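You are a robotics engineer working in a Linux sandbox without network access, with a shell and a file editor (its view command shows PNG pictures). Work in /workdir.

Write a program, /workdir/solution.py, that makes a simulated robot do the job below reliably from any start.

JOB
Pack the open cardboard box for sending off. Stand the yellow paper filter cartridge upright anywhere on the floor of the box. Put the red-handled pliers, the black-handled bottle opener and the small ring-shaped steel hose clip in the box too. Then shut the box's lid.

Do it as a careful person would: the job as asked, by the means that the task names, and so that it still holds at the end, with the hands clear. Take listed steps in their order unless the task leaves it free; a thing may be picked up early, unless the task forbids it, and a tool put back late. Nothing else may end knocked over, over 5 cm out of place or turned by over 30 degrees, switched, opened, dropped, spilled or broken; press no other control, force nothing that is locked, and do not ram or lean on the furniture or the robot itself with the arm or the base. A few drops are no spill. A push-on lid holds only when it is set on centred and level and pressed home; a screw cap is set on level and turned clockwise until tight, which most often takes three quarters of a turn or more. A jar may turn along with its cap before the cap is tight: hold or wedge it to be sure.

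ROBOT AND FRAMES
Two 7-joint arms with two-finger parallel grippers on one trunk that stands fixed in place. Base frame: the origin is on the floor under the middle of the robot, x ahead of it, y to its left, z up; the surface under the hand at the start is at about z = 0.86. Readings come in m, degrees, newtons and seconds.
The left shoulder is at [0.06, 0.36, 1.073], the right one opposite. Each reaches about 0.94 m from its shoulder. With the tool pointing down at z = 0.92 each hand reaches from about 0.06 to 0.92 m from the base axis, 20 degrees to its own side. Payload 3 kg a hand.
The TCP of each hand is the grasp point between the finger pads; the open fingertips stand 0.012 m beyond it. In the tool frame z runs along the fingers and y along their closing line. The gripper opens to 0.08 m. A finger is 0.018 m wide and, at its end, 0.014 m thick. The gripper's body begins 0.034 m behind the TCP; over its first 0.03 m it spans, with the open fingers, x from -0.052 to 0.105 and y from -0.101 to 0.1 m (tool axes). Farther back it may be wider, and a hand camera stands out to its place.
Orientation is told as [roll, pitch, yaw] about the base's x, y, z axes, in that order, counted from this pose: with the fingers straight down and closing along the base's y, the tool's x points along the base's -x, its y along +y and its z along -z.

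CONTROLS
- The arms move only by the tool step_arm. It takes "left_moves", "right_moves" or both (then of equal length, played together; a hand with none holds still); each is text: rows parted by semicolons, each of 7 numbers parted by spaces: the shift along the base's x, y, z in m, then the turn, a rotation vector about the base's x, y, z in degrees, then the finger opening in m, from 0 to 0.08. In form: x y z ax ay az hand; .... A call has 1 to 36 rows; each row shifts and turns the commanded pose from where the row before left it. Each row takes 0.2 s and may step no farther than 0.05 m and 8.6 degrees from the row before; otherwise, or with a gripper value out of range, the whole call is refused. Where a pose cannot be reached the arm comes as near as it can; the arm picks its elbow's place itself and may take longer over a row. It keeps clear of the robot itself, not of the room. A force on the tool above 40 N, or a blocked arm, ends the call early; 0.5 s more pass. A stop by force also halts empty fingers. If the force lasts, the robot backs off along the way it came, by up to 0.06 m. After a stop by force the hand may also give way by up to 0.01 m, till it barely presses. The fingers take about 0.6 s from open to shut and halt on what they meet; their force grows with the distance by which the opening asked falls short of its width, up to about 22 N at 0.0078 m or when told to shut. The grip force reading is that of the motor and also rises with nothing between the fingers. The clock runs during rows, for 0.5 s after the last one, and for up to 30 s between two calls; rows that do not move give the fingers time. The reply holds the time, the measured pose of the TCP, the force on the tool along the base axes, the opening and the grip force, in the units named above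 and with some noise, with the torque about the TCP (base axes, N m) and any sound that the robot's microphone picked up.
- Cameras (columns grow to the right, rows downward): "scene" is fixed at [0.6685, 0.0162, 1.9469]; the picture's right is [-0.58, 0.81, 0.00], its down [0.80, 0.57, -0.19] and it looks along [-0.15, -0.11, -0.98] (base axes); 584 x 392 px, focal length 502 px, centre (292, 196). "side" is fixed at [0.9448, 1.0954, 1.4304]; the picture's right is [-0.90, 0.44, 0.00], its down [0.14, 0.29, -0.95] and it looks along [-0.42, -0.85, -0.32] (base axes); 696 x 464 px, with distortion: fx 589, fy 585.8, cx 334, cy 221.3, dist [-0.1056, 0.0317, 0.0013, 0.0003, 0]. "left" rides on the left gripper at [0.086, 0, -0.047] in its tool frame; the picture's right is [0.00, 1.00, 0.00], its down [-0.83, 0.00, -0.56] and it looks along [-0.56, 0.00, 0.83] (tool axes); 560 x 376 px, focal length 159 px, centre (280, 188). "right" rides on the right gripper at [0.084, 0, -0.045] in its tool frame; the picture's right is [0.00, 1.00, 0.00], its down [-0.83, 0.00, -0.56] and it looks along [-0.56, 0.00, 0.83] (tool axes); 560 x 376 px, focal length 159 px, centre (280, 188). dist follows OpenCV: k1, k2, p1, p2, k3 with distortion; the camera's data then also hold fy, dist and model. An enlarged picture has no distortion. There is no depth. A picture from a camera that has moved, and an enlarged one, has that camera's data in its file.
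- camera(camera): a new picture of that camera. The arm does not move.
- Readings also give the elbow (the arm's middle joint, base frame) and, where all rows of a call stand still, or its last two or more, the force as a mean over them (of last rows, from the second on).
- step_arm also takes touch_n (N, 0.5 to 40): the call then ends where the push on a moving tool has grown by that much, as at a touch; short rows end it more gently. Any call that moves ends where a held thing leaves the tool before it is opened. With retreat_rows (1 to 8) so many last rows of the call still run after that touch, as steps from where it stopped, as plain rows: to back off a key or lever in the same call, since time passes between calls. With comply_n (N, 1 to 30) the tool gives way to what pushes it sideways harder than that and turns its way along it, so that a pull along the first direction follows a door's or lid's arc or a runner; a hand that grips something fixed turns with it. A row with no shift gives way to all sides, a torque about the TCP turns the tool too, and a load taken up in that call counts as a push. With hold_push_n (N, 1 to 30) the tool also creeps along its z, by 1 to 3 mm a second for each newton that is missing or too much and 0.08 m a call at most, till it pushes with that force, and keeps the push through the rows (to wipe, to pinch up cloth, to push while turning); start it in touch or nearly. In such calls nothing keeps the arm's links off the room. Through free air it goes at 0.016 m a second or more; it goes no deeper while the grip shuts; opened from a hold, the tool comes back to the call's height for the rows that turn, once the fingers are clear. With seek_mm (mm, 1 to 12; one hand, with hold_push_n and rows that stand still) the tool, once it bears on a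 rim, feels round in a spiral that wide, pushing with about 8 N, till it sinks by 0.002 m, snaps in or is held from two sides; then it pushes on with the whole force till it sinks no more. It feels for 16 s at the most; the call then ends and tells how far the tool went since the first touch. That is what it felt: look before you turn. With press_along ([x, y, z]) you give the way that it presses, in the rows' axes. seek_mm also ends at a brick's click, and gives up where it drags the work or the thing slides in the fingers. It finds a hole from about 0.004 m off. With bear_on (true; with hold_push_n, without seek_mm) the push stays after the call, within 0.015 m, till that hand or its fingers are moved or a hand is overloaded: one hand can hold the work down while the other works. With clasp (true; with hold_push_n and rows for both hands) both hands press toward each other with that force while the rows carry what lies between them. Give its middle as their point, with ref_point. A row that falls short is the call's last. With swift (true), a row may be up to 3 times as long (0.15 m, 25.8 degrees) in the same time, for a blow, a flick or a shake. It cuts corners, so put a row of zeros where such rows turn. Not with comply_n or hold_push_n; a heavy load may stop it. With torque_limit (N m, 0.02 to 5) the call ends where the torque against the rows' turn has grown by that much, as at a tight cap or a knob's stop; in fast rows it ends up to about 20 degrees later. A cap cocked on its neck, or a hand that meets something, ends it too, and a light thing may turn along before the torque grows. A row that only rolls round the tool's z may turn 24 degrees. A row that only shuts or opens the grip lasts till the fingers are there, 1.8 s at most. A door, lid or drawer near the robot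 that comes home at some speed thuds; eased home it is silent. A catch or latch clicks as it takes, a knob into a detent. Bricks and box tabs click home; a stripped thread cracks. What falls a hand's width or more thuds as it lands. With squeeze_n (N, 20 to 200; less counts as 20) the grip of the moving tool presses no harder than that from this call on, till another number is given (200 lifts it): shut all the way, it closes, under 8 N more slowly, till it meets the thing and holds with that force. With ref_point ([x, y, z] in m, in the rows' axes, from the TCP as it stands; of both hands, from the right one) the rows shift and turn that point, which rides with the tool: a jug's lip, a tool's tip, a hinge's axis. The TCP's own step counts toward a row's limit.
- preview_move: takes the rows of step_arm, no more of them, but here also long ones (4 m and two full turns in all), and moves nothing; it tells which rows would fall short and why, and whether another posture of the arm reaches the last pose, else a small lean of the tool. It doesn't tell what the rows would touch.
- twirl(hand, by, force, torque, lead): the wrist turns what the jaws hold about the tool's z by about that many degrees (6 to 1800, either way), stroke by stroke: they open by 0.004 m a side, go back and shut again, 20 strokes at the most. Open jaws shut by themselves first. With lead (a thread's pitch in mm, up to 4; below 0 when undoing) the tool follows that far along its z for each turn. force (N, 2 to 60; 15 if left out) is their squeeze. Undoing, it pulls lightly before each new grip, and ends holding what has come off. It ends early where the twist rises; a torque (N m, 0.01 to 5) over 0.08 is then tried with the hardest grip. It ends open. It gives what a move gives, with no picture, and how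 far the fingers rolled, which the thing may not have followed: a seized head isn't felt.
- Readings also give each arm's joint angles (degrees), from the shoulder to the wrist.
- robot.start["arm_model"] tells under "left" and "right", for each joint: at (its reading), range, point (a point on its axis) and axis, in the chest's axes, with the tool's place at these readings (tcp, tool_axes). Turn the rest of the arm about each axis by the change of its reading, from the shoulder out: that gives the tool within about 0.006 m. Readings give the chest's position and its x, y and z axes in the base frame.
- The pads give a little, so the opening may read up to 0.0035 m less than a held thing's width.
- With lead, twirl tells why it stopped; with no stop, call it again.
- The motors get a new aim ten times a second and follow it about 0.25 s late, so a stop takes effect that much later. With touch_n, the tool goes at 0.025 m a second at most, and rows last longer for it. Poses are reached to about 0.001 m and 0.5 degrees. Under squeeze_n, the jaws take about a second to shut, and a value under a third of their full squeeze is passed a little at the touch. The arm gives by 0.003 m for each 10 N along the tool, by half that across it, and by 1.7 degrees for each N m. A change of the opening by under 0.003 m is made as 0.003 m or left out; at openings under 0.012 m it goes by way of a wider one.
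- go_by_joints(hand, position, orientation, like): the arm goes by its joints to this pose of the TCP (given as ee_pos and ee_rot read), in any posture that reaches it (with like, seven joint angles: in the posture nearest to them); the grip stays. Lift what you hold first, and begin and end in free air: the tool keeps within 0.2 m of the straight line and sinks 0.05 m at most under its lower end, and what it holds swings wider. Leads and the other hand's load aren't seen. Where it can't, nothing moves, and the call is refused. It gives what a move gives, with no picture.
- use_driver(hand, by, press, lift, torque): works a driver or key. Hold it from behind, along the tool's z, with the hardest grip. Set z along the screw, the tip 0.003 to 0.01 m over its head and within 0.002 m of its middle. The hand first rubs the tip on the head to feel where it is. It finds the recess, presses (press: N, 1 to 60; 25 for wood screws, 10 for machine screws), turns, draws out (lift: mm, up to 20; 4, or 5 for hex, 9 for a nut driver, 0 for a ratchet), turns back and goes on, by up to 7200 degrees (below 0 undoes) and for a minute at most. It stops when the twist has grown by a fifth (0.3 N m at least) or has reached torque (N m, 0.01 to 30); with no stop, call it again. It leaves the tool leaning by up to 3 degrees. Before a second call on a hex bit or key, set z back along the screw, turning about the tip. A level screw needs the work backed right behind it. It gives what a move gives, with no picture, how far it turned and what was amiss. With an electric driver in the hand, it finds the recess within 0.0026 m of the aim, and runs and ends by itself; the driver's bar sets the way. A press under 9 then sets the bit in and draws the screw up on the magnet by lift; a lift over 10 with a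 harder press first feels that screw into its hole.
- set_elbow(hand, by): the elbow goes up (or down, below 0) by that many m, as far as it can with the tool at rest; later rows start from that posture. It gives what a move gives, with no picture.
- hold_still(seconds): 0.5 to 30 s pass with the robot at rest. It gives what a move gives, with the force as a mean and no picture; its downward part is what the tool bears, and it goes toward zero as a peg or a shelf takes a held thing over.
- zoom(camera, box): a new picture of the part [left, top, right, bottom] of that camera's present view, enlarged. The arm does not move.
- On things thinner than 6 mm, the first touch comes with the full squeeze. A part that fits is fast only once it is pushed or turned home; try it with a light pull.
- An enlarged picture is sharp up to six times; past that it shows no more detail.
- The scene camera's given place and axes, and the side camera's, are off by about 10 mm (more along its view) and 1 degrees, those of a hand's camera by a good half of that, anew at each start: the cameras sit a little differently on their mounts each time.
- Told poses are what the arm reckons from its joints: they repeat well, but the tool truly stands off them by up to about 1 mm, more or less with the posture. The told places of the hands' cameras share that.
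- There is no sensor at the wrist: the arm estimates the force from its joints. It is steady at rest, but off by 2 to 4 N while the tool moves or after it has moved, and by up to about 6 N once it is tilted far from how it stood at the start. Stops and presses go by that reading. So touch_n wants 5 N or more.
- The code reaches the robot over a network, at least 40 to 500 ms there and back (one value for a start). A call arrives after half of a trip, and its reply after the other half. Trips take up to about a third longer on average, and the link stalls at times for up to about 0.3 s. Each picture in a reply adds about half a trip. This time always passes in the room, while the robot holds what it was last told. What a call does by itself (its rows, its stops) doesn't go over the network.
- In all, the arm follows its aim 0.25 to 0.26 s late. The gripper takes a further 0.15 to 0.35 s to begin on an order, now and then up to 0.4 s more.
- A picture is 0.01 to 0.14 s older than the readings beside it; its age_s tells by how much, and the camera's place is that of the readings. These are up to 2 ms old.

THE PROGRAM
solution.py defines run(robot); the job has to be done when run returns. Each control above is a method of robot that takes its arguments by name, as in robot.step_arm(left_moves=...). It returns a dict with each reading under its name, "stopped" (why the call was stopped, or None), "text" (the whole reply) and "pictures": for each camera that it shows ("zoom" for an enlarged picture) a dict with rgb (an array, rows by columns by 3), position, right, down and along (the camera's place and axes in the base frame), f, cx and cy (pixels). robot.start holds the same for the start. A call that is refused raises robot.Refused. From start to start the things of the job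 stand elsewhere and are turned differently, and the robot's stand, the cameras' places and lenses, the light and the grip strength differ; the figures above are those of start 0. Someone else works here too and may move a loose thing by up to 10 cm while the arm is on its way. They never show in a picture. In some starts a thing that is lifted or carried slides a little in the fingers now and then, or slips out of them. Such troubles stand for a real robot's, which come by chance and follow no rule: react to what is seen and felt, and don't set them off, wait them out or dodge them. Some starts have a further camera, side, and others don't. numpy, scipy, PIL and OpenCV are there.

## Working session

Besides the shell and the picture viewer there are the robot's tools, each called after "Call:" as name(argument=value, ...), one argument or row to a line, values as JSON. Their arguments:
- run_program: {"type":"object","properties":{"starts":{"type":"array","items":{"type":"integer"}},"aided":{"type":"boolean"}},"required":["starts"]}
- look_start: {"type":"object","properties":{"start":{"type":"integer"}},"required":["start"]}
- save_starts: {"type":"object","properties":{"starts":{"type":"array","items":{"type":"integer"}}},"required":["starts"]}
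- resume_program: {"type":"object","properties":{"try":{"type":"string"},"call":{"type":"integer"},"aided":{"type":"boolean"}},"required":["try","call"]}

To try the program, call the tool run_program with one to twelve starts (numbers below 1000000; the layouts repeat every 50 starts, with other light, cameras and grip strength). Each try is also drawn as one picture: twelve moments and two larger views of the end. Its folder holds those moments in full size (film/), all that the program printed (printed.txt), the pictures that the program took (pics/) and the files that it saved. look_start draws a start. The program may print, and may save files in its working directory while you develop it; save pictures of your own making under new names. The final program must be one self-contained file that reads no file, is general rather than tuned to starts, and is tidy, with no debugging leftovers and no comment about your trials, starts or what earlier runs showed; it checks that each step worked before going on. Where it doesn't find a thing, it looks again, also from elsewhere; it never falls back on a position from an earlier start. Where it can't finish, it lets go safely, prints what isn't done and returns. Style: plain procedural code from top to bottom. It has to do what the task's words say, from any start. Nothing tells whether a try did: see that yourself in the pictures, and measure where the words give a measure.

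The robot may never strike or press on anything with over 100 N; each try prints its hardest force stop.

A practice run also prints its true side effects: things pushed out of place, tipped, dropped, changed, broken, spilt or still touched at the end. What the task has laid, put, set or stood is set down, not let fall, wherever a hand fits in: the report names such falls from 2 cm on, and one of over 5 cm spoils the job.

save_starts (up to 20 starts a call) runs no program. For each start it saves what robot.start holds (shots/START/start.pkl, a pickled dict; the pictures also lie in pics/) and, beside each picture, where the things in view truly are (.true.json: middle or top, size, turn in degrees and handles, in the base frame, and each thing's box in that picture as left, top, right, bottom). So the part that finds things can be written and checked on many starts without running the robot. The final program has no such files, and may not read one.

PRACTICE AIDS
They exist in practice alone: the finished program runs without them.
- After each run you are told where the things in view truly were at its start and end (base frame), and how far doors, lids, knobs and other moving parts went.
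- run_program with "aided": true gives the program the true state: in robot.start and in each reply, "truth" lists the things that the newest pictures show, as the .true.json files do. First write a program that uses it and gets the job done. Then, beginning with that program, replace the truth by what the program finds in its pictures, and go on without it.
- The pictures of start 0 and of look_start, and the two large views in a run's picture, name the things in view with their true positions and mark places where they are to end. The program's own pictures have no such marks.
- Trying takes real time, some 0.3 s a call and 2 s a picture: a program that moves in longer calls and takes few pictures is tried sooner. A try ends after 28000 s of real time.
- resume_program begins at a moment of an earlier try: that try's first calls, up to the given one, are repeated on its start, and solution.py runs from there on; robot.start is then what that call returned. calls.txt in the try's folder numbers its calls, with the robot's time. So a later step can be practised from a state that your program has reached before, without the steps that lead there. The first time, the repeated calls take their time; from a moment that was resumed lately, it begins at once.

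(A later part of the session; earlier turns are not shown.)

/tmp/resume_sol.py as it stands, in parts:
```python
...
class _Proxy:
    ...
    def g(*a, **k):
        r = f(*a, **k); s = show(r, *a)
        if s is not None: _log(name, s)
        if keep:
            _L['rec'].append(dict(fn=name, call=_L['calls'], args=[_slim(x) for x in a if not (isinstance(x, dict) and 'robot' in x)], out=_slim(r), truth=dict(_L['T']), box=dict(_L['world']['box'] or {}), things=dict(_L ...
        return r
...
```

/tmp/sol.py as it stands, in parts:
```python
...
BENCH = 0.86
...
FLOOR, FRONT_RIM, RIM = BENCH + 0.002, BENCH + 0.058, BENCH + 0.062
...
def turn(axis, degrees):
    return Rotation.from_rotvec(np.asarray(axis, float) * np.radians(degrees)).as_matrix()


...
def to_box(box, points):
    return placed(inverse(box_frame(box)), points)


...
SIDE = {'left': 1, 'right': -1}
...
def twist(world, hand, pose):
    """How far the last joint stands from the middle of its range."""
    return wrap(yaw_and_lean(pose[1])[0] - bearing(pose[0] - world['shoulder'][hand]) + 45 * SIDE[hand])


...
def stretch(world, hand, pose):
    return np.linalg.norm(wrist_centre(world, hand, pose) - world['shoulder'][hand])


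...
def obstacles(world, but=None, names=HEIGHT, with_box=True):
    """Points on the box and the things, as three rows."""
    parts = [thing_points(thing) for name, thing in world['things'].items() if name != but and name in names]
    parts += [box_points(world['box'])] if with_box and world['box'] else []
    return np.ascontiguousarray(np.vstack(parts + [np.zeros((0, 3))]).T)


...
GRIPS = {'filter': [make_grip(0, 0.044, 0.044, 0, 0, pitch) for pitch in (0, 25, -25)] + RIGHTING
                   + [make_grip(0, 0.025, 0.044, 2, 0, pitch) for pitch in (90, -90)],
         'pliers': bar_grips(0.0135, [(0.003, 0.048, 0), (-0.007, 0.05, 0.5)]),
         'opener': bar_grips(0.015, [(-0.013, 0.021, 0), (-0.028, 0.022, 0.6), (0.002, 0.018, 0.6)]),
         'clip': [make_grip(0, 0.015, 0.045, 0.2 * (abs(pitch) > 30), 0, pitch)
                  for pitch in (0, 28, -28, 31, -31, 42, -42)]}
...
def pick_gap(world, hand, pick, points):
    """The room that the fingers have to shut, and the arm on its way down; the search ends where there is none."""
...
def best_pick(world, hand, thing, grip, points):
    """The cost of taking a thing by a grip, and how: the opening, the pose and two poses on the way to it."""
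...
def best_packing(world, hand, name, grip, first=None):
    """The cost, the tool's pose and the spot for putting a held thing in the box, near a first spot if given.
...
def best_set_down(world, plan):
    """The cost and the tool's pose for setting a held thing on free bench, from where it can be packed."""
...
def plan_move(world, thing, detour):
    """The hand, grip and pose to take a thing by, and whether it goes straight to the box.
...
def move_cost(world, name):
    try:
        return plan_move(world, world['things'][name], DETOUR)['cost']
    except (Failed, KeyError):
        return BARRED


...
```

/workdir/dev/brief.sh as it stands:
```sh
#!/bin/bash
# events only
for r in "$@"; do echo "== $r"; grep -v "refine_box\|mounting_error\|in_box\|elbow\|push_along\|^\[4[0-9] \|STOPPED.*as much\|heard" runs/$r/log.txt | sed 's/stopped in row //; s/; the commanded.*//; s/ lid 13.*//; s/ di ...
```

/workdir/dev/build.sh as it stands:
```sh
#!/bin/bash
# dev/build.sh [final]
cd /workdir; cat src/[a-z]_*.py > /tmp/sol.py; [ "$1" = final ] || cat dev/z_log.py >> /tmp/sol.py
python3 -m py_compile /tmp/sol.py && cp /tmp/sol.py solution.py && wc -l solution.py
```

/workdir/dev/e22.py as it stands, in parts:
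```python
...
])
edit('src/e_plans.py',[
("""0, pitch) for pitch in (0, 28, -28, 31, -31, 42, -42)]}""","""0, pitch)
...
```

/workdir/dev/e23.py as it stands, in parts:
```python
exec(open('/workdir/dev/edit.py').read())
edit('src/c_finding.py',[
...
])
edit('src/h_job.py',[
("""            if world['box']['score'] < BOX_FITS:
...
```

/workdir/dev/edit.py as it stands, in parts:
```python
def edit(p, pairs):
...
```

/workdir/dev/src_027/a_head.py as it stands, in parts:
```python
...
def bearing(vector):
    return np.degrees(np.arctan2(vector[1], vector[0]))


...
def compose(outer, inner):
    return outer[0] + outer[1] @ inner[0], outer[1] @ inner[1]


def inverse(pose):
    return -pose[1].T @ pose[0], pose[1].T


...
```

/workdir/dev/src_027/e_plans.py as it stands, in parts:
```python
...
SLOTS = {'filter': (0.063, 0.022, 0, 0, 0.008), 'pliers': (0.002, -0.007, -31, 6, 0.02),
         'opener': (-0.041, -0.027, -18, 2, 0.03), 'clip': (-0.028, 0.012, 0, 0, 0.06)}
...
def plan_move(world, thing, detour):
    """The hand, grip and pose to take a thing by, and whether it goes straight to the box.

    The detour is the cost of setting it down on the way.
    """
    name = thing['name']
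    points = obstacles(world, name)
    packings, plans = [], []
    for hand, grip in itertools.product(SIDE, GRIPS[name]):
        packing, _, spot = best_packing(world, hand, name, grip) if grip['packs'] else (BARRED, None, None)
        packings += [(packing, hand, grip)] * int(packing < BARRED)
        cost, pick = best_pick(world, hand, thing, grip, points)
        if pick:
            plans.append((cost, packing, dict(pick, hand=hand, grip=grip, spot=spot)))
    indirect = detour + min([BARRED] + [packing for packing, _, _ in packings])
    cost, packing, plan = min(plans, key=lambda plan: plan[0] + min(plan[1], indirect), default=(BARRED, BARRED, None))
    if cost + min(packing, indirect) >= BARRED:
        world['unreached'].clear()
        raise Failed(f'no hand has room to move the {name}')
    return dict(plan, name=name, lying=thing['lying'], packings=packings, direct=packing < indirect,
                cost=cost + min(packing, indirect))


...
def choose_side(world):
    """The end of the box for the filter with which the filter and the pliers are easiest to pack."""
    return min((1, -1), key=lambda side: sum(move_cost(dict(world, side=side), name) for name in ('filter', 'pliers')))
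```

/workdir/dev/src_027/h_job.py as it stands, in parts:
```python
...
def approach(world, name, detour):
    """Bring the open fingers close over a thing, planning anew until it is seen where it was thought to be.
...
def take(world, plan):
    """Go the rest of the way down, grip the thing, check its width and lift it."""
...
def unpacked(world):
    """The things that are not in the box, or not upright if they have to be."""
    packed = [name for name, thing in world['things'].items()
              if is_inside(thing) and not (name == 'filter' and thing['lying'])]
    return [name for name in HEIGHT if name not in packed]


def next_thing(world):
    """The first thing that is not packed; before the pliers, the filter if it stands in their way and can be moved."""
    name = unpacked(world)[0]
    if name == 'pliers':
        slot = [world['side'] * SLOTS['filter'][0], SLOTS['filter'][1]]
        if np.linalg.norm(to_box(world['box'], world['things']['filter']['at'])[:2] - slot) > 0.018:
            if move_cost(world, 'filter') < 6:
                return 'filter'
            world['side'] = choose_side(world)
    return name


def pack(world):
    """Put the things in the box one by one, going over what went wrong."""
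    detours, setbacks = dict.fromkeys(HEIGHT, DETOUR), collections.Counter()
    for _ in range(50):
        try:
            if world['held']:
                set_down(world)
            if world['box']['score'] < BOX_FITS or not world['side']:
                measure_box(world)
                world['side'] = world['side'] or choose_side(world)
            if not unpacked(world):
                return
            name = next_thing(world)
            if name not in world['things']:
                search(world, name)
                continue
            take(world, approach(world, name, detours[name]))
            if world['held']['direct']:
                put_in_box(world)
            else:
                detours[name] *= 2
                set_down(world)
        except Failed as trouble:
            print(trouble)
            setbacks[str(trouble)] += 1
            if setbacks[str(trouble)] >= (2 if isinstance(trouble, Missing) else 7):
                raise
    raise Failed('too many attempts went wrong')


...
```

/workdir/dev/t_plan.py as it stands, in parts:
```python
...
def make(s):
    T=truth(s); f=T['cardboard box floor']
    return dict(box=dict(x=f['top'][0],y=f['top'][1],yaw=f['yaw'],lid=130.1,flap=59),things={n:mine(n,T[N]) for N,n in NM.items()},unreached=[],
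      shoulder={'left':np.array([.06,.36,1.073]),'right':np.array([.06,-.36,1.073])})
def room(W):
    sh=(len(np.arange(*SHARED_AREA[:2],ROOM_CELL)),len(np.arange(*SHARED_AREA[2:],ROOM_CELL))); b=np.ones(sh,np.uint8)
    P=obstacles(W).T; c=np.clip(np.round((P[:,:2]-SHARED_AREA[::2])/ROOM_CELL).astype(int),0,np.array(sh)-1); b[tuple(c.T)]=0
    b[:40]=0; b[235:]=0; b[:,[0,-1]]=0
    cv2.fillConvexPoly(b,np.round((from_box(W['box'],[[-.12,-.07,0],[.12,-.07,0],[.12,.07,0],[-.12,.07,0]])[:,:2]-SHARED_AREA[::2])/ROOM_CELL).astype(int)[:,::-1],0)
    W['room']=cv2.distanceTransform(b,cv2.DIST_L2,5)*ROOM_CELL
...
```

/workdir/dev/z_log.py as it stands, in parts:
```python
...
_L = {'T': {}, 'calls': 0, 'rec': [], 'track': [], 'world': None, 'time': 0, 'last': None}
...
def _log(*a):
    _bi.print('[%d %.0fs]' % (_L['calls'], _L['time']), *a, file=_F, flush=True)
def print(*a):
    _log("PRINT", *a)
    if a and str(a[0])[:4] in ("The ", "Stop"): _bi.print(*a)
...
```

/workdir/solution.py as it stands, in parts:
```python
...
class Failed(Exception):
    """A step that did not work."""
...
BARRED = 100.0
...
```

```bash
cd /workdir && cat dev/common.py; cat dev/z_log.py; nproc
```

```text
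import json, pickle, glob, os, numpy as np, cv2
def truth(s):
    T={}
    for f in glob.glob(f'/workdir/shots/{s}/pics/*.true.json'):
        for t in json.load(open(f))['things']:
            k=t['name']+(' floor' if 'top' in t else '')
            T.setdefault(k,t)
    return T
def start(s): return pickle.load(open(f'/workdir/shots/{s}/start.pkl','rb'))


# ================= development overlay: logging only
import pickle as _pk, time as _tm, traceback as _tb, builtins as _bi
_L = {'T': {}, 'calls': 0, 'rec': [], 'track': [], 'world': None, 'time': 0, 'last': None}
_NM = {'new filter element': 'filter', 'pliers': 'pliers', 'bottle opener': 'opener', 'hose clip': 'clip'}
_F = open('log.txt', 'w')
def _log(*a):
    _bi.print('[%d %.0fs]' % (_L['calls'], _L['time']), *a, file=_F, flush=True)
def print(*a):
    _log("PRINT", *a)
    if a and str(a[0])[:4] in ("The ", "Stop"): _bi.print(*a)
def _take(r):
    if 'time_s' in r: _L['time'] = r['time_s']; _L['last'] = r
    for t in r.get('truth', []) or []:
        _L['T'][_NM.get(t['name'], t['name']) + (' floor' if 'top' in t else '')] = t
class _Proxy:
    def __init__(s, robot): s.__dict__['r'] = robot
    def __getattr__(s, k):
        a = getattr(s.r, k)
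        if k in ('start', 'Refused'): return a
        def call(**kw):
            r = a(**kw); _L['calls'] += 1; _take(r)
            if k == 'preview_move' and 'every row is in reach' not in r['text']: _log('PREVIEW', r['text'][:300])
            if k == 'step_arm':
                if r['stopped']: _log('STOPPED', r['stopped'][:150])
                for l in r['text'].split('\n'):
                    if 'heard' in l: _log(l)
                _L['track'].append((_L['calls'], {q: v for q, v in r.items() if q not in ('pictures', 'text')}))
                _inhand()
            if k == 'set_elbow': _log('elbow', kw['hand'], _L['elbow'][kw['hand']], r[kw['hand'] + '_elbow'], r['stopped'] or '')
            if 'left_elbow' in r: _L['elbow'] = {h: r[h + '_elbow'] for h in SIDE}
            return r
        return call
def _true(n):
    t = _L['T'].get(n)
    if not t: return None
    c = np.array(t['centre']) + turn(Z, t['yaw']) @ {'pliers': [0, .008, 0], 'clip': [.0005, .0055, 0]}.get(n, [0, 0, 0])
    return c, t['yaw'] - (90 if n == 'clip' else 0), t
def _inhand():
    w = _L['world']
    if not w or not w['held'] or not _true(w['held']['name']): return
    p = w['held']; c, yaw, t = _true(p['name']); pose = tool_pose(dict(readings=_L['last']), p['hand'])
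    fr = compose(pose, inverse(p['grip']['pose'])); q = placed(inverse(fr), c) - [0, 0, HEIGHT[p['name']] / 2]
    if np.abs(q).max() > .0035 or (t['tilt'] > 8 and p['name'] != 'opener' and pose[1][2, 2] < -.99): _log('  held', p['name'], 'off', np.round(q * 1e3).astype(int), 'yaw %.0f' % (wrap(yaw - bearing(fr[1][:, 0])) * (p['name'] not in ROUND)), 'tilt', t['tilt'], 'op', _L['last'][p['hand'] + '_opening'], 'F', _L['last'][p['hand'] + '_grasp_force'], 'z %.3f' % pose[0][2])
def _err(f):
    if 'at' not in f: return 'none'
    s = '%s %.2f%s' % (f['name'], f['score'], ' L' * (f['name'] == 'filter' and f['lying']))
    t = _true(f['name'])
    if t: s += ' err %s %.0f tilt %s' % (np.round((f['at'] - t[0])[:2] * 1e3, 1), wrap(f['yaw'] - t[1]) * (f['name'] != 'filter'), t[2]['tilt'])
    return s
def _tbox():
    T = _L['T']; f = T.get('cardboard box floor')
    if not f or 'cardboard box lid' not in T: return None
    return dict(x=f['top'][0], y=f['top'][1], yaw=f['yaw'], lid=T['cardboard box lid']['now'], flap=T.get('cardboard box tuck flap', {}).get('now', -1), front=T.get('cardboard box front flap', {}).get('now'))
def _berr(b):
    t = _tbox()
    if not b: return 'none'
    s = 'box %.3f lid %.1f flap %.0f' % (b['score'], b['lid'], b['flap'])
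    if t: s += ' err %s %.1f true lid %s flap %s front %s at %s %s %s' % (np.round(to_box(t, [b['x'], b['y'], 0])[:2] * 1e3, 1), wrap(b['yaw'] - t['yaw']), t['lid'], t['flap'], t['front'], t['x'], t['y'], t['yaw'])
    return s
def _wrap(name, show, keep=False):
    f = globals()[name]
    def g(*a, **k):
        r = f(*a, **k); s = show(r, *a)
        if s is not None: _log(name, s)
        if keep:
            _L['rec'].append(dict(fn=name, call=_L['calls'], args=[_slim(x) for x in a if not (isinstance(x, dict) and 'robot' in x)], out=_slim(r), truth=dict(_L['T']), box=dict(_L['world']['box'] or {}), things=dict(_L['world']['things']), held=_L['world']['held'] and {k: v for k, v in _L['world']['held'].items() if k != 'packings'}, readings={q: v for q, v in _L['last'].items() if q not in ('pictures', 'text', 'arm_model')}))
        return r
    globals()[name] = g
def _slim(x):
    if isinstance(x, dict) and 'rgb' in x: return {k: v for k, v in x.items() if k != 'rgb'}
    if isinstance(x, (list, tuple)): return [_slim(y) for y in x]
    return x
_look = look
def look(world, hand, points=None):
    p = _look(world, hand, points); p['call'] = _L['calls']; p['hand'] = hand; return p
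_wrap('look', lambda r, *a: None, True)
_wrap('mounting_error', lambda r, *a: '%s n %d' % (np.round(r[0] * 1e3, 1), r[1]))
_wrap('on_bench', lambda r, *a: _err(r) if r['score'] > .45 and len(a[2]) > 1 or a[3][1] - a[3][0] > .37 and len(a[2]) == 1 else None, True)
_wrap('fresh_steel', lambda r, *a: '%s %.2f true %s' % (np.round(r[0], 3), r[1], _L['T'].get('clip', {}).get('centre')))
_wrap('clip_from_above', lambda r, *a: _err(r) + ' lying %s yaw %.0f' % (r['lying'], r['yaw']), True)
_wrap('close_look', lambda r, *a: _err(r), True)
_wrap('in_box', lambda r, *a: _err(r), True)
_wrap('refine_box', lambda r, *a: _berr(r), True)
_wrap('approach', lambda r, *a: '%s %s direct %s cost %.1f lean %.0f open %.3f' % (r['name'], r['hand'], r['direct'], r['cost'], np.linalg.norm(yaw_and_lean(r['pose'][1])[1]), r['opening']))
def _state(*a):
    t = _tbox()
    if not t: return ''
    return ' '.join('%s%s/%.0f/t%s' % (n[0], np.round(to_box(t, _true(n)[0]) * 1e3 - [0, 0, 862]).astype(int), wrap(_true(n)[1] - t['yaw']), _true(n)[2]['tilt']) for n in HEIGHT if _true(n) and np.abs(to_box(t, _true(n)[0])[:2]).max() < .13) + ' lid %s flap %s front %s' % (t['lid'], t['flap'], t['front'])
_wrap('release', _state)
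_wrap('push_along', lambda r, *a: _state())
_new = new_world
def new_world(robot):
    _L['world'] = _new(robot); return _L['world']
_run = run
def run(robot):
    np.set_printoptions(suppress=True, linewidth=200); _take(robot.start); t0 = _tm.time()
    try: _run(_Proxy(robot))
    except Exception:
        _log(_tb.format_exc()); raise
    finally:
        _log('END', _state(), 'real %.0f' % (_tm.time() - t0))
        _pk.dump(dict(rec=_L['rec'], track=_L['track'], mounting=_L['world']['mounting'], gains=_L['world']['gains']), open('rec.pkl', 'wb'))
2
```

```bash
cd /workdir && cat > dev/t_47.py <<'E'
exec(open('/workdir/dev/t_plan.py').read().split("if __name__")[0])
W=make(47); print(W['box'], W['things'])
W['things']['filter']['at']=np.array([.624,-.256,FLOOR])
W['side']=int(np.sign(to_box(W['box'],W['things']['filter']['at'])[0])); print('side',W['side'],to_box(W['box'],W['things']['filter']['at']))
P=dict(W['things']['pliers'])
for yaw in (90,-90):
    c=np.array([.548,.082,BENCH])+turn(Z,yaw)@[0,.008,0]
    W['things']['pliers']=dict(P,at=c,yaw=yaw)
    for n in ('pliers','opener','clip'):
        print(yaw,n,'%.1f'%move_cost(W,n))
    pts=obstacles(W,'pliers')
    for hand in SIDE:
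        print(hand,[round(best_pick(W,hand,W['things']['pliers'],g,pts)[0],1) for g in GRIPS['pliers']])
        print(hand,'pack',[round(best_packing(W,hand,'pliers',g)[0],1) for g in GRIPS['pliers'] if g['packs']])
E
time python3 dev/t_47.py
```

```text
{'x': 0.662, 'y': -0.203, 'yaw': 71.0, 'lid': 130.1, 'flap': 59} {'filter': {'name': 'filter', 'at': array([0.703, 0.086, 0.86 ]), 'yaw': -88.0, 'lying': False}, 'pliers': {'name': 'pliers', 'at': array([0.551, 0.438, 0.86 ]), 'yaw': 101.0, 'lying': True}, 'opener': {'name': 'opener', 'at': array([0.558, 0.199, 0.86 ]), 'yaw': -9.0, 'lying': True}, 'clip': {'name': 'clip', 'at': array([0.605, 0.059, 0.86 ]), 'yaw': 50.0, 'lying': True}}
side -1 [-0.062  0.019  0.862]
90 pliers 5.0
90 opener 100.0
90 clip 1.8
left [100.0, 100.0, 100.0, 100.0, 100.0, np.float64(2.1), 100.0, 100.0, 100.0, 100.0, 100.0, 100.0, 100.0, 100.0, 100.0, 100.0, 100.0, 100.0, 100.0, 100.0]
left pack [100.0, 100.0]
right [np.float64(2.1), 100.0, 100.0, 100.0, 100.0, 100.0, 100.0, 100.0, 100.0, 100.0, 100.0, 100.0, 100.0, 100.0, 100.0, 100.0, 100.0, 100.0, 100.0, 100.0]
right pack [2.8, 2.5]
-90 pliers 100.0
-90 opener 4.4
-90 clip 2.7
left [100.0, 100.0, 100.0, 100.0, 100.0, 100.0, 100.0, 100.0, 100.0, 100.0, 100.0, 100.0, 100.0, 100.0, 100.0, 100.0, 100.0, 100.0, 100.0, 100.0]
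left pack [100.0, 100.0]
right [100.0, 100.0, 100.0, 100.0, 100.0, 100.0, 100.0, 100.0, 100.0, 100.0, 100.0, 100.0, 100.0, 100.0, 100.0, 100.0, 100.0, 100.0, 100.0, 100.0]
right pack [2.8, 2.5]
real	0m26.323s
user	0m25.729s
sys	0m0.201s
```

View /workdir/runs/028_start47/film/11_362s.png

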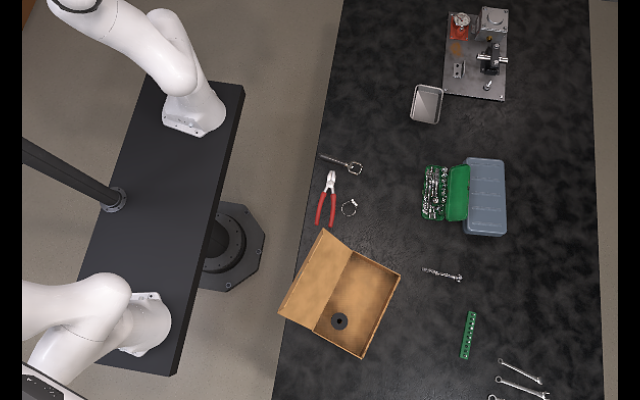

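```bash
cd /workdir && cat > dev/t_47b.py <<'E'
exec(open('/workdir/dev/t_plan.py').read().split("if __name__")[0])
W=make(47)
W['things']['filter']['at']=np.array([.624,-.256,FLOOR]); W['side']=-1
P=dict(W['things']['pliers']); c=np.array([.548,.082,BENCH])+turn(Z,90)@[0,.008,0]
W['things']['pliers']=dict(P,at=c,yaw=90)
g=GRIPS['pliers'][0]
cost,pick=best_pick(W,'right',W['things']['pliers'],g,obstacles(W,'pliers'))
print(cost,pick['opening'],'stretch',stretch(W,'right',pick['hover']),stretch(W,'right',pick['pose']),'twist',twist(W,'right',pick['pose']))
for nm,pts in dict(box=obstacles(W,'pliers',[]),clip=obstacles(W,'pliers',['clip'],False),opener=obstacles(W,'pliers',['opener'],False)).items():
    print(nm,'%.1f mm'%(1e3*pick_gap(W,'right',pick,pts)))
for lid in (128,130,132,134):
    W['box']['lid']=lid; print(lid,'%.1f'%(1e3*pick_gap(W,'right',pick,obstacles(W,'pliers',[]))))
W['box']['lid']=130
# what did the set-down have to choose from?
W['things']['pliers']=P
p=plan_move(W,P,1.5); print(p['hand'],p['direct'],[(round(a,1),b) for a,b,_ in p['packings']])
room(W); W['things'].pop('pliers')
c,pose=best_set_down(W,p); fr=compose(pose,inverse(p['grip']['pose'])); print('set down',c,fr[0],bearing(fr[1][:,0]))
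for gone in (['clip'],['opener'],['clip','opener']):
    V=dict(W,things={k:v for k,v in W['things'].items() if k not in gone}); room(V)
    c,pose=best_set_down(V,p); fr=compose(pose,inverse(p['grip']['pose'])); print(gone,'set down',c,fr[0],bearing(fr[1][:,0]))
E
time python3 dev/t_47b.py; sed -n 1,111p src/a_head.py; grep -n "def room_map" -A28 src/c_finding.py
```

```text
2.1360681045631593 0.064 stretch 0.5718180557578263 0.5665914655999158 twist 2.166914683186633
box 15.2 mm
clip 3.6 mm
opener 30.0 mm
128 16.4
130 15.3
132 14.1
134 13.0
left False [(2.9, 'right'), (2.5, 'right')]
set down 3.303499977580514 [0.51 0.06 0.86] -120.00000000000001
['clip'] set down 2.752324315399248 [0.57 0.09 0.86] 180.0
['opener'] set down 2.7514312618539476 [0.54 0.18 0.86] -120.00000000000001
['clip', 'opener'] set down 2.68629517182471 [0.6  0.12 0.86] -149.99999999999997
"""Pack a filter cartridge, pliers, a bottle opener and a hose clip into a box and shut its lid.

The hand cameras are calibrated on the bench top, then the box and the things are found by
fitting their shapes to pictures. Each thing is looked at again just before it is gripped and
checked after it is put down. What no arm can take all the way is handed on by way of the bench.
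Lengths are in m and angles in degrees. A pose is a pair (position, rotation matrix).
"""
import collections
import contextlib
import itertools

import cv2
import numpy as np
from scipy.optimize import least_squares, minimize
from scipy.spatial.transform import Rotation

X, Y, Z = np.eye(3)
BENCH = 0.86

# The box, in its own frame: x along the hinge, y toward the hinge, z as in the base frame.
BOX_X, BOX_BACK, BOX_FRONT = 0.118, 0.0715, -0.074
INNER_X, INNER_Y, INNER_FRONT = 0.115, 0.0685, -0.07
FLOOR, FRONT_RIM, RIM = BENCH + 0.002, BENCH + 0.058, BENCH + 0.062
HINGE = np.array([0, 0.0714, BENCH + 0.064])
LID, FLAP, CARD = 0.1385, 0.036, 0.003
LID_X, FLAP_ROOT_X, FLAP_EDGE_X = 0.1145, 0.108, 0.096
FLAP_TUCKED = 100.0

FILTER_RADIUS, FILTER_HEIGHT = 0.022, 0.05
CLIP_RADIUS = 0.0205


class Failed(Exception):
    """A step that did not work."""


class Missing(Failed):
    """A search that found nothing."""


# ---------------------------------------------------------------- geometry

def turn(axis, degrees):
    return Rotation.from_rotvec(np.asarray(axis, float) * np.radians(degrees)).as_matrix()


def heading(degrees):
    return np.array([np.cos(np.radians(degrees)), np.sin(np.radians(degrees)), 0.0])


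def bearing(vector):
    return np.degrees(np.arctan2(vector[1], vector[0]))


def wrap(degrees, period=360):
    return (degrees + period / 2) % period - period / 2


def lattice(*axes):
    """All points of a grid, one to a row."""
    return np.stack(np.meshgrid(*axes, indexing='ij'), -1).reshape(-1, len(axes))


def spaced(start, end, step):
    return np.linspace(start, end, int(np.ceil(np.linalg.norm(np.subtract(end, start)) / step)) + 1)


def compose(outer, inner):
    return outer[0] + outer[1] @ inner[0], outer[1] @ inner[1]


def inverse(pose):
    return -pose[1].T @ pose[0], pose[1].T


def shifted(pose, shift):
    return pose[0] + shift, pose[1]


def placed(pose, points):
    return np.asarray(points) @ pose[1].T + pose[0]


def box_frame(box):
    return np.array([box['x'], box['y'], 0]), turn(Z, box['yaw'])


def from_box(box, points):
    return placed(box_frame(box), points)


def to_box(box, points):
    return placed(inverse(box_frame(box)), points)


def over_box(box, points, margin=0.0):
    return (np.abs(to_box(box, points)[..., :2]) < [INNER_X - margin, INNER_Y - margin]).all(-1)


def card_direction(degrees):
    """The way, in the box's frame, that a card points which is raised so far from lying shut."""
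    return np.array([0, -np.cos(np.radians(degrees)), np.sin(np.radians(degrees))])


def lid_edge(lid):
    return HINGE + LID * card_direction(lid)


def flap_edge(lid, flap):
    return lid_edge(lid) + FLAP * card_direction(lid - flap)

408:def room_map(pics):
409-    """For each cell of the area that both arms reach, how far it is from anything but bare bench."""
410-    bare = joined_texture(pics, SHARED_AREA, ROOM_CELL)[1]
411-    bare[[0, -1]] = bare[:, [0, -1]] = False
412-    return cv2.distanceTransform(bare.astype(np.uint8), cv2.DIST_L2, 5) * ROOM_CELL
real	0m4.044s
user	0m4.096s
sys	0m0.106s
```

```bash
cd /workdir && cp -r src dev/src_028 && cat > /tmp/ed.py <<'E'
exec(open('/workdir/dev/edit.py').read())
edit('src/e_plans.py',[("""        world['unreached'].clear()
        raise Failed(f'no hand has room""","""        raise Failed(f'no hand has room""")])
edit('src/h_job.py',[(("def next_thing(world):","def pack(world):"),'''def first_to_move(world, name):
    """The thing itself or, if it is hemmed in, the easiest of the fewest things that have to make room for it."""
    loose = [other for other in unpacked(world) if other != name]
    for count in range(len(loose) + 1):
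        for away in itertools.combinations(loose, count):
            rest = {other: thing for other, thing in world['things'].items() if other not in away}
            if move_cost(dict(world, things=rest), name) < BARRED:
                cost, first = min([(move_cost(world, other), other) for other in away], default=(0, name))
                if cost < BARRED:
                    return first
    world['unreached'].clear()
    return name


def next_thing(world):
    """The first thing that is not packed, unless another is in its way on the bench, or the filter in the box."""
    name = unpacked(world)[0]
    if name == 'pliers':
        slot = [world['side'] * SLOTS['filter'][0], SLOTS['filter'][1]]
        if np.linalg.norm(to_box(world['box'], world['things']['filter']['at'])[:2] - slot) > 0.018:
            if move_cost(world, 'filter') < 6:
                return 'filter'
            world['side'] = choose_side(world)
    return first_to_move(world, name)


'''),
("""    \"\"\"Put the things in the box one by one, going over what went wrong.\"\"\"
""","""    \"\"\"Put the things in the box one by one, going over what went wrong. What hems the filter in is only set aside.\"\"\"
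"""),
("""            take(world, approach(world, name, detours[name]))
""","""            too_early = name != 'filter' and 'filter' in unpacked(world)
            take(world, approach(world, name, -1 if too_early else detours[name]))
""")])
E
python3 /tmp/ed.py && dev/build.sh && awk 'length>120' solution.py | head -3 | cut -c1-100
cat > dev/t_47c.py <<'E'
exec(open('/workdir/dev/t_plan.py').read().split("if __name__")[0])
for f in sorted(glob.glob('/workdir/src/[f-h]_*.py')): exec(open(f).read())
W=make(47)
W['things']['filter']['at']=np.array([.624,-.256,FLOOR]); W['side']=-1
P=dict(W['things']['pliers'])
for dx in (0,.002):
    c=np.array([.548+dx,.082,BENCH])+turn(Z,90)@[0,.008,0]
    W['things']['pliers']=dict(P,at=c,yaw=90); t=time.time(); print(dx,next_thing(W),'%.1fs'%(time.time()-t))
E
python3 dev/t_47c.py
```

```text
1861 solution.py
            if k == 'set_elbow': _log('elbow', kw['hand'], _L['elbow'][kw['hand']], r[kw['hand'] + '
    c = np.array(t['centre']) + turn(Z, t['yaw']) @ {'pliers': [0, .008, 0], 'clip': [.0005, .0055, 
    if np.abs(q).max() > .0035 or (t['tilt'] > 8 and p['name'] != 'opener' and pose[1][2, 2] < -.99)
0 pliers 1.6s
0.002 clip 14.3s
```

Call:
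run_program(
  starts=[47,97,147],
  aided=true,
)

```text
start 47: the program ran to its end; ended at 691 s after 334 calls; force stops 0; side effects: pliers was let fall 2 cm into its place; picture: runs/030_start47/film.png
truly, at the start (base frame, m): new filter element middle [0.703, 0.086, 0.885], turned -88.0 degrees; cardboard box top [0.662, -0.203, 0.862], turned 71.0 degrees; pliers middle [0.559, 0.44, 0.868], turned 101.0 degrees; bottle opener middle [0.558, 0.199, 0.872], turned -9.0 degrees; hose clip middle [0.609, 0.063, 0.866], turned 140.0 degrees; cardboard box lid middle [0.552, -0.166, 0.977], turned to 130.1 degrees (shut 0.0, open 170.0); cardboard box tuck flap middle [0.515, -0.155, 1.048], turned to 59.0 degrees (shut 0.0, open 100.0); cardboard box middle [0.662, -0.203, 0.891], turned 71.0 degrees; cardboard box front flap middle [0.731, -0.226, 0.89], turned to 0.0 degrees (shut 0.0, open 88.0)
truly, at the end (base frame, m): new filter element middle [0.625, -0.257, 0.887], turned 137.0 degrees; cardboard box top [0.662, -0.203, 0.862], turned 71.0 degrees; pliers middle [0.663, -0.206, 0.87], turned -78.0 degrees; bottle opener middle [0.704, -0.174, 0.876], turned -89.0 degrees; hose clip middle [0.654, -0.173, 0.881], turned -102.0 degrees; cardboard box lid middle [0.661, -0.203, 0.924], turned to -0.0 degrees (shut 0.0, open 170.0)
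truly, parts that move: cardboard box lid turns from 0 (shut) to 170 (open) degrees: 130.1 at the start, -0 to 130.2 on the way, -0 at the end; cardboard box tuck flap turns from 0 (shut) to 100 (open) degrees: 59 at the start, 59 to 100 on the way, 100 at the end; cardboard box front flap turns from 0 (shut) to 88 (open) degrees: 0 at the start, 0 to 0 on the way, -0 at the end; breaker bar head turns from 0 (shut) to 90 (open) degrees: -0 at the start, -0 to -0 on the way, -0 at the end; ratchet reversing dial turns from -25 (shut) to 25 (open) degrees: 25 at the start, 25 to 25 on the way, 25 at the end; ratchet drive square turns from 0 (shut) to 360 (open) degrees: -0 at the start, -0 to -0 on the way, -0 at the end; bit ratchet drive socket turns from 0 (shut) to 360 (open) degrees: 0 at the start, 0 to 0 on the way, 0 at the end
The box is packed and shut.

start 97: the program ran to its end; ended at 530 s after 258 calls; force stops 0; side effects: pliers was let fall 2 cm into its place; picture: runs/030_start97/film.png
truly, at the start (base frame, m): new filter element middle [0.703, 0.086, 0.885], turned -88.0 degrees; cardboard box top [0.662, -0.203, 0.862], turned 71.0 degrees; pliers middle [0.559, 0.44, 0.868], turned 101.0 degrees; bottle opener middle [0.558, 0.199, 0.872], turned -9.0 degrees; hose clip middle [0.609, 0.063, 0.866], turned 140.0 degrees; cardboard box lid middle [0.552, -0.166, 0.977], turned to 130.1 degrees (shut 0.0, open 170.0); cardboard box tuck flap middle [0.515, -0.155, 1.048], turned to 59.0 degrees (shut 0.0, open 100.0); cardboard box middle [0.662, -0.203, 0.891], turned 71.0 degrees; cardboard box front flap middle [0.731, -0.226, 0.89], turned to 0.0 degrees (shut 0.0, open 88.0)
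truly, at the end (base frame, m): new filter element middle [0.625, -0.258, 0.887], turned 132.0 degrees; cardboard box top [0.662, -0.203, 0.862], turned 71.0 degrees; pliers middle [0.665, -0.206, 0.87], turned -78.0 degrees; bottle opener middle [0.705, -0.176, 0.876], turned -88.0 degrees; hose clip middle [0.659, -0.176, 0.882], turned -20.0 degrees; cardboard box lid middle [0.66, -0.202, 0.924], turned to -0.0 degrees (shut 0.0, open 170.0)
truly, parts that move: cardboard box lid turns from 0 (shut) to 170 (open) degrees: 130.1 at the start, -0 to 130.2 on the way, -0 at the end; cardboard box tuck flap turns from 0 (shut) to 100 (open) degrees: 59 at the start, 59 to 100 on the way, 100 at the end; cardboard box front flap turns from 0 (shut) to 88 (open) degrees: 0 at the start, 0 to 0 on the way, -0 at the end; breaker bar head turns from 0 (shut) to 90 (open) degrees: -0 at the start, -0 to -0 on the way, -0 at the end; ratchet reversing dial turns from -25 (shut) to 25 (open) degrees: 25 at the start, 25 to 25 on the way, 25 at the end; ratchet drive square turns from 0 (shut) to 360 (open) degrees: -0 at the start, -0 to -0 on the way, -0 at the end; bit ratchet drive socket turns from 0 (shut) to 360 (open) degrees: 0 at the start, 0 to 0 on the way, 0 at the end
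The box is packed and shut.

start 147: the program ran to its end; ended at 481 s after 298 calls; force stops 0; side effects: none; picture: runs/030_start147/film.png
truly, at the start (base frame, m): new filter element middle [0.703, 0.086, 0.885], turned -88.0 degrees; cardboard box top [0.662, -0.203, 0.862], turned 71.0 degrees; pliers middle [0.559, 0.44, 0.868], turned 101.0 degrees; bottle opener middle [0.558, 0.199, 0.872], turned -9.0 degrees; hose clip middle [0.609, 0.063, 0.866], turned 140.0 degrees; cardboard box lid middle [0.552, -0.166, 0.977], turned to 130.1 degrees (shut 0.0, open 170.0); cardboard box tuck flap middle [0.515, -0.155, 1.048], turned to 59.0 degrees (shut 0.0, open 100.0); cardboard box middle [0.662, -0.203, 0.891], turned 71.0 degrees; breaker bar head middle [0.826, 0.211, 0.866], turned to -0.0 degrees (shut 0.0, open 90.0); breaker bar middle [0.825, 0.146, 0.867], turned 89.0 degrees; long extension bar middle [0.835, 0.154, 0.866], turned -174.0 degrees; medium extension bar middle [0.845, 0.175, 0.866], turned 163.0 degrees; ratchet middle [0.854, 0.169, 0.871], turned -89.0 degrees; cardboard box front flap middle [0.731, -0.226, 0.89], turned to 0.0 degrees (shut 0.0, open 88.0); socket tin middle [0.848, 0.15, 0.869], turned -90.0 degrees; 13 mm socket middle [0.87, 0.22, 0.873], turned -82.0 degrees
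truly, at the end (base frame, m): new filter element middle [0.619, -0.254, 0.887], turned 132.0 degrees; cardboard box top [0.659, -0.203, 0.862], turned 72.0 degrees; pliers middle [0.659, -0.203, 0.87], turned -79.0 degrees; bottle opener middle [0.717, -0.174, 0.873], turned -99.0 degrees; hose clip middle [0.652, -0.17, 0.879], turned -28.0 degrees; cardboard box lid middle [0.657, -0.202, 0.924], turned to 0.0 degrees (shut 0.0, open 170.0)
truly, parts that move: cardboard box lid turns from 0 (shut) to 170 (open) degrees: 130.1 at the start, -0 to 130.2 on the way, 0 at the end; cardboard box tuck flap turns from 0 (shut) to 100 (open) degrees: 59 at the start, 59 to 100 on the way, 100 at the end; breaker bar head turns from 0 (shut) to 90 (open) degrees: -0 at the start, -0 to -0 on the way, -0 at the end; cardboard box front flap turns from 0 (shut) to 88 (open) degrees: 0 at the start, 0 to 0 on the way, 0 at the end; ratchet drive square turns from 0 (shut) to 360 (open) degrees: -0 at the start, -0 to -0 on the way, -0 at the end; bit ratchet drive socket turns from 0 (shut) to 360 (open) degrees: 0 at the start, 0 to 0 on the way, 0 at the end
The box is packed and shut.
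```

```bash
cd /workdir && dev/brief.sh 030_start47 030_start97 030_start147 | grep -v "on_bench\|  held" | cut -c1-140
```

```text
== 030_start47
[56 118s] close_look filter 0.91 err [0.9 1.3] 0 tilt 0
[59 122s] close_look filter 0.90 err [-0.7  1.9] 0 tilt 0
[59 122s] approach filter right True cost 0.5 lean 25 open 0.078
[66 133s] STOPPED 3 (right hand): the held thing left the tool
[66 133s] PRINT the filter slipped out of the fingers
[76 164s] close_look filter 0.91 err [0.6 1.9] 0 tilt 0
[79 168s] close_look filter 0.88 err [-0.4  2.4] 0 tilt 0
[79 168s] approach filter right True cost 0.4 lean 25 open 0.078
[99 206s] release f[-63  17  25]/66/t0
[114 231s] close_look pliers 0.91 err [0.3 1. ] -0 tilt 1
[117 235s] close_look pliers 0.88 err [-0.2  0.4] -0 tilt 1
[117 235s] approach pliers left False cost 3.9 lean 0 open 0.080
[134 263s] release f[-63  17  25]/66/t0
[139 279s] close_look pliers 0.91 err [2.7 2. ] -1 tilt 1
[142 283s] close_look pliers 0.87 err [2.7 2.4] -0 tilt 1
[142 283s] approach pliers right True cost 3.6 lean 0 open 0.064
[144 287s] PRINT the fingers met something on their way to the pliers
[156 317s] close_look pliers 0.91 err [2.3 1.6] -0 tilt 1
[159 321s] close_look pliers 0.87 err [2.3 2. ] -0 tilt 1
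[159 321s] approach pliers right True cost 4.1 lean 0 open 0.064
[164 329s] STOPPED 5 (right hand): the held thing left the tool
[164 329s] PRINT the pliers slipped out of the fingers
[176 361s] close_look pliers 0.87 err [-0.5  2.3] -4 tilt 1
[179 369s] close_look pliers 0.85 err [-0.3  2.8] -4 tilt 1
[179 369s] approach pliers right True cost 2.8 lean 0 open 0.080
[199 407s] release f[-63  17  25]/66/t0 p[ 2 -9  8]/-149/t1
[206 423s] close_look opener 0.79 err [0.8 0.6] -0 tilt 0
[209 427s] close_look opener 0.78 err [0.7 1.5] -1 tilt 0
[209 427s] approach opener right True cost 1.9 lean 0 open 0.055
[229 461s] release f[-63  17  25]/66/t0 p[ 2 -9  8]/-149/t1 o[ 41 -29  14]/-160/t20
[235 487s] close_look clip 0.77 err [1.7 1.6] -1 tilt 0
[238 492s] close_look clip 0.69 err [1.8 1.3] -1 tilt 0
[238 492s] approach clip right True cost 1.5 lean 28 open 0.079
[245 505s] STOPPED 7 (right hand): the held thing left the tool
[245 505s] PRINT the clip slipped out of the fingers
[256 543s] close_look clip 0.78 err [0.2 1.1] -2 tilt 0
[259 548s] close_look clip 0.72 err [0.9 1.1] 13 tilt 0
[259 548s] approach clip right True cost 0.7 lean 28 open 0.079
[279 585s] release f[-63  17  25]/66/t0 p[ 2 -9  8]/-149/t1 o[ 41 -29  14]/-160/t20 c[26 13 19]/97/t4
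[332 685s] PRINT The box is packed and shut.
[334 690s] END f[-63  17  25]/66/t0 p[ 2 -9  8]/-149/t1 o[ 41 -30  14]/-160/t20 c[26 12 19]/97/t5 lid -0.0 flap 100.0 front -
== 030_start97
[56 127s] close_look filter 0.88 err [0.5 1.7] 0 tilt 0
[59 131s] close_look filter 0.84 err [-0.3  2.3] 0 tilt 0
[59 131s] approach filter right True cost 0.5 lean 25 open 0.078
[79 171s] release f[-64  18  25]/61/t0
[94 197s] close_look pliers 0.92 err [ 0.2 -0.4] -0 tilt 1
[97 202s] close_look pliers 0.91 err [-0.  -0.8] -0 tilt 1
[97 202s] approach pliers left False cost 3.9 lean 0 open 0.080
[114 232s] release f[-64  18  25]/61/t0
[121 255s] close_look pliers 0.89 err [0.1 2.1] -1 tilt 1
[124 260s] close_look pliers 0.85 err [-1.4  1.8] -0 tilt 1
[124 260s] approach pliers right True cost 2.4 lean 0 open 0.080
[144 297s] release f[-64  18  25]/61/t0 p[  2 -11   8]/-149/t1
[150 311s] close_look opener 0.79 err [0.6 1.1] -0 tilt 0
[153 316s] close_look opener 0.77 err [0.7 1.8] -1 tilt 0
[153 316s] approach opener right True cost 1.9 lean 0 open 0.055
[173 352s] release f[-64  18  25]/61/t0 p[  2 -11   8]/-149/t1 o[ 39 -31  14]/-159/t21
[179 374s] close_look clip 0.87 err [1.8 1.6] -1 tilt 0
[182 380s] close_look clip 0.77 err [2.  1.5] -1 tilt 0
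[182 380s] approach clip right True cost 1.5 lean 28 open 0.079
[202 416s] release f[-64  18  25]/61/t0 p[  2 -11   8]/-149/t1 o[ 39 -31  14]/-159/t21 c[30 11 20]/179/t4
[255 523s] PRINT The box is packed and shut.
[258 530s] END f[-64  17  25]/61/t0 p[  2 -11   8]/-149/t1 o[ 40 -32  14]/-159/t21 c[30 11 20]/179/t4 lid -0.0 flap 100.0 fro
== 030_start147
[56 101s] close_look filter 0.88 err [-0.3 -0.2] 0 tilt 0
[59 103s] close_look filter 0.79 err [-1.   0.1] 0 tilt 0
[59 103s] approach filter right True cost 0.5 lean 25 open 0.078
[79 133s] release f[-62  22  25]/60/t0
[94 154s] close_look pliers 0.92 err [1.5 1. ] -0 tilt 1
[97 157s] close_look pliers 0.89 err [1.7 0. ] -0 tilt 1
[97 157s] approach pliers left False cost 4.5 lean 0 open 0.080
[114 181s] release f[-62  22  25]/60/t0
[120 196s] close_look pliers 0.93 err [-0.4  0.8] -0 tilt 1
[123 199s] close_look pliers 0.90 err [-0.3  0.7] -0 tilt 1
[123 199s] approach pliers right True cost 3.0 lean 0 open 0.080
[144 230s] release f[-62  22  25]/60/t0 p[  4 -11   8]/-149/t1
[151 244s] close_look opener 0.77 err [ 0.3 -1. ] -1 tilt 0
[154 246s] close_look opener 0.78 err [ 0.3 -1.3] -0 tilt 0
[154 246s] approach opener right True cost 2.1 lean 0 open 0.055
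[161 254s] STOPPED 4 (right hand): the held thing left the tool
[161 254s] PRINT the opener slipped out of the fingers
[171 279s] close_look opener 0.79 err [ 0.3 -0.9] -1 tilt 0
[174 282s] close_look opener 0.77 err [ 0.1 -1.3] 0 tilt 0
[174 282s] approach opener right True cost 2.2 lean 0 open 0.055
[179 288s] STOPPED 5 (right hand): the held thing left the tool
[179 288s] PRINT the opener slipped out of the fingers
[191 313s] close_look opener 0.77 err [ 0.1 -0.9] -0 tilt 0
[194 316s] close_look opener 0.77 err [-0.4 -2.2] 1 tilt 0
[194 316s] approach opener right True cost 2.3 lean 0 open 0.055
[214 342s] release f[-61  22  25]/60/t0 p[  3 -11   8]/-150/t1 o[ 46 -45  13]/-166/t124
[220 365s] close_look clip 0.87 err [ 0.2 -0. ] -2 tilt 0
[223 369s] close_look clip 0.78 err [ 0.3 -0.3] -1 tilt 0
[223 369s] approach clip right True cost 1.5 lean 28 open 0.079
[243 396s] release f[-61  22  25]/60/t0 p[  3 -11   8]/-150/t1 o[ 46 -45  13]/-166/t124 c[34 12 18]/171/t20
[296 477s] PRINT The box is packed and shut.
[298 481s] END f[-61  22  25]/60/t0 p[ 4 -7  8]/-151/t1 o[ 46 -46  11]/-171/t138 c[35 15 17]/170/t20 lid 0.0 flap 100.0 front
```

```bash
cd /workdir && cat > dev/z_order.py <<'E'

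_first = first_to_move
def first_to_move(world, name):
    order = _L.setdefault('order', [['clip'], ['opener'], ['clip', 'opener']][int(abs(world['box']['yaw']) / 4) % 3])
    if name == 'pliers':
        for other in order:
            if other in unpacked(world):
                _log('FORCED', other)
                return other
    return _first(world, name)
E
dev/build.sh && cat dev/z_order.py >> solution.py && python3 -m py_compile solution.py
```

```text
1861 solution.py
```

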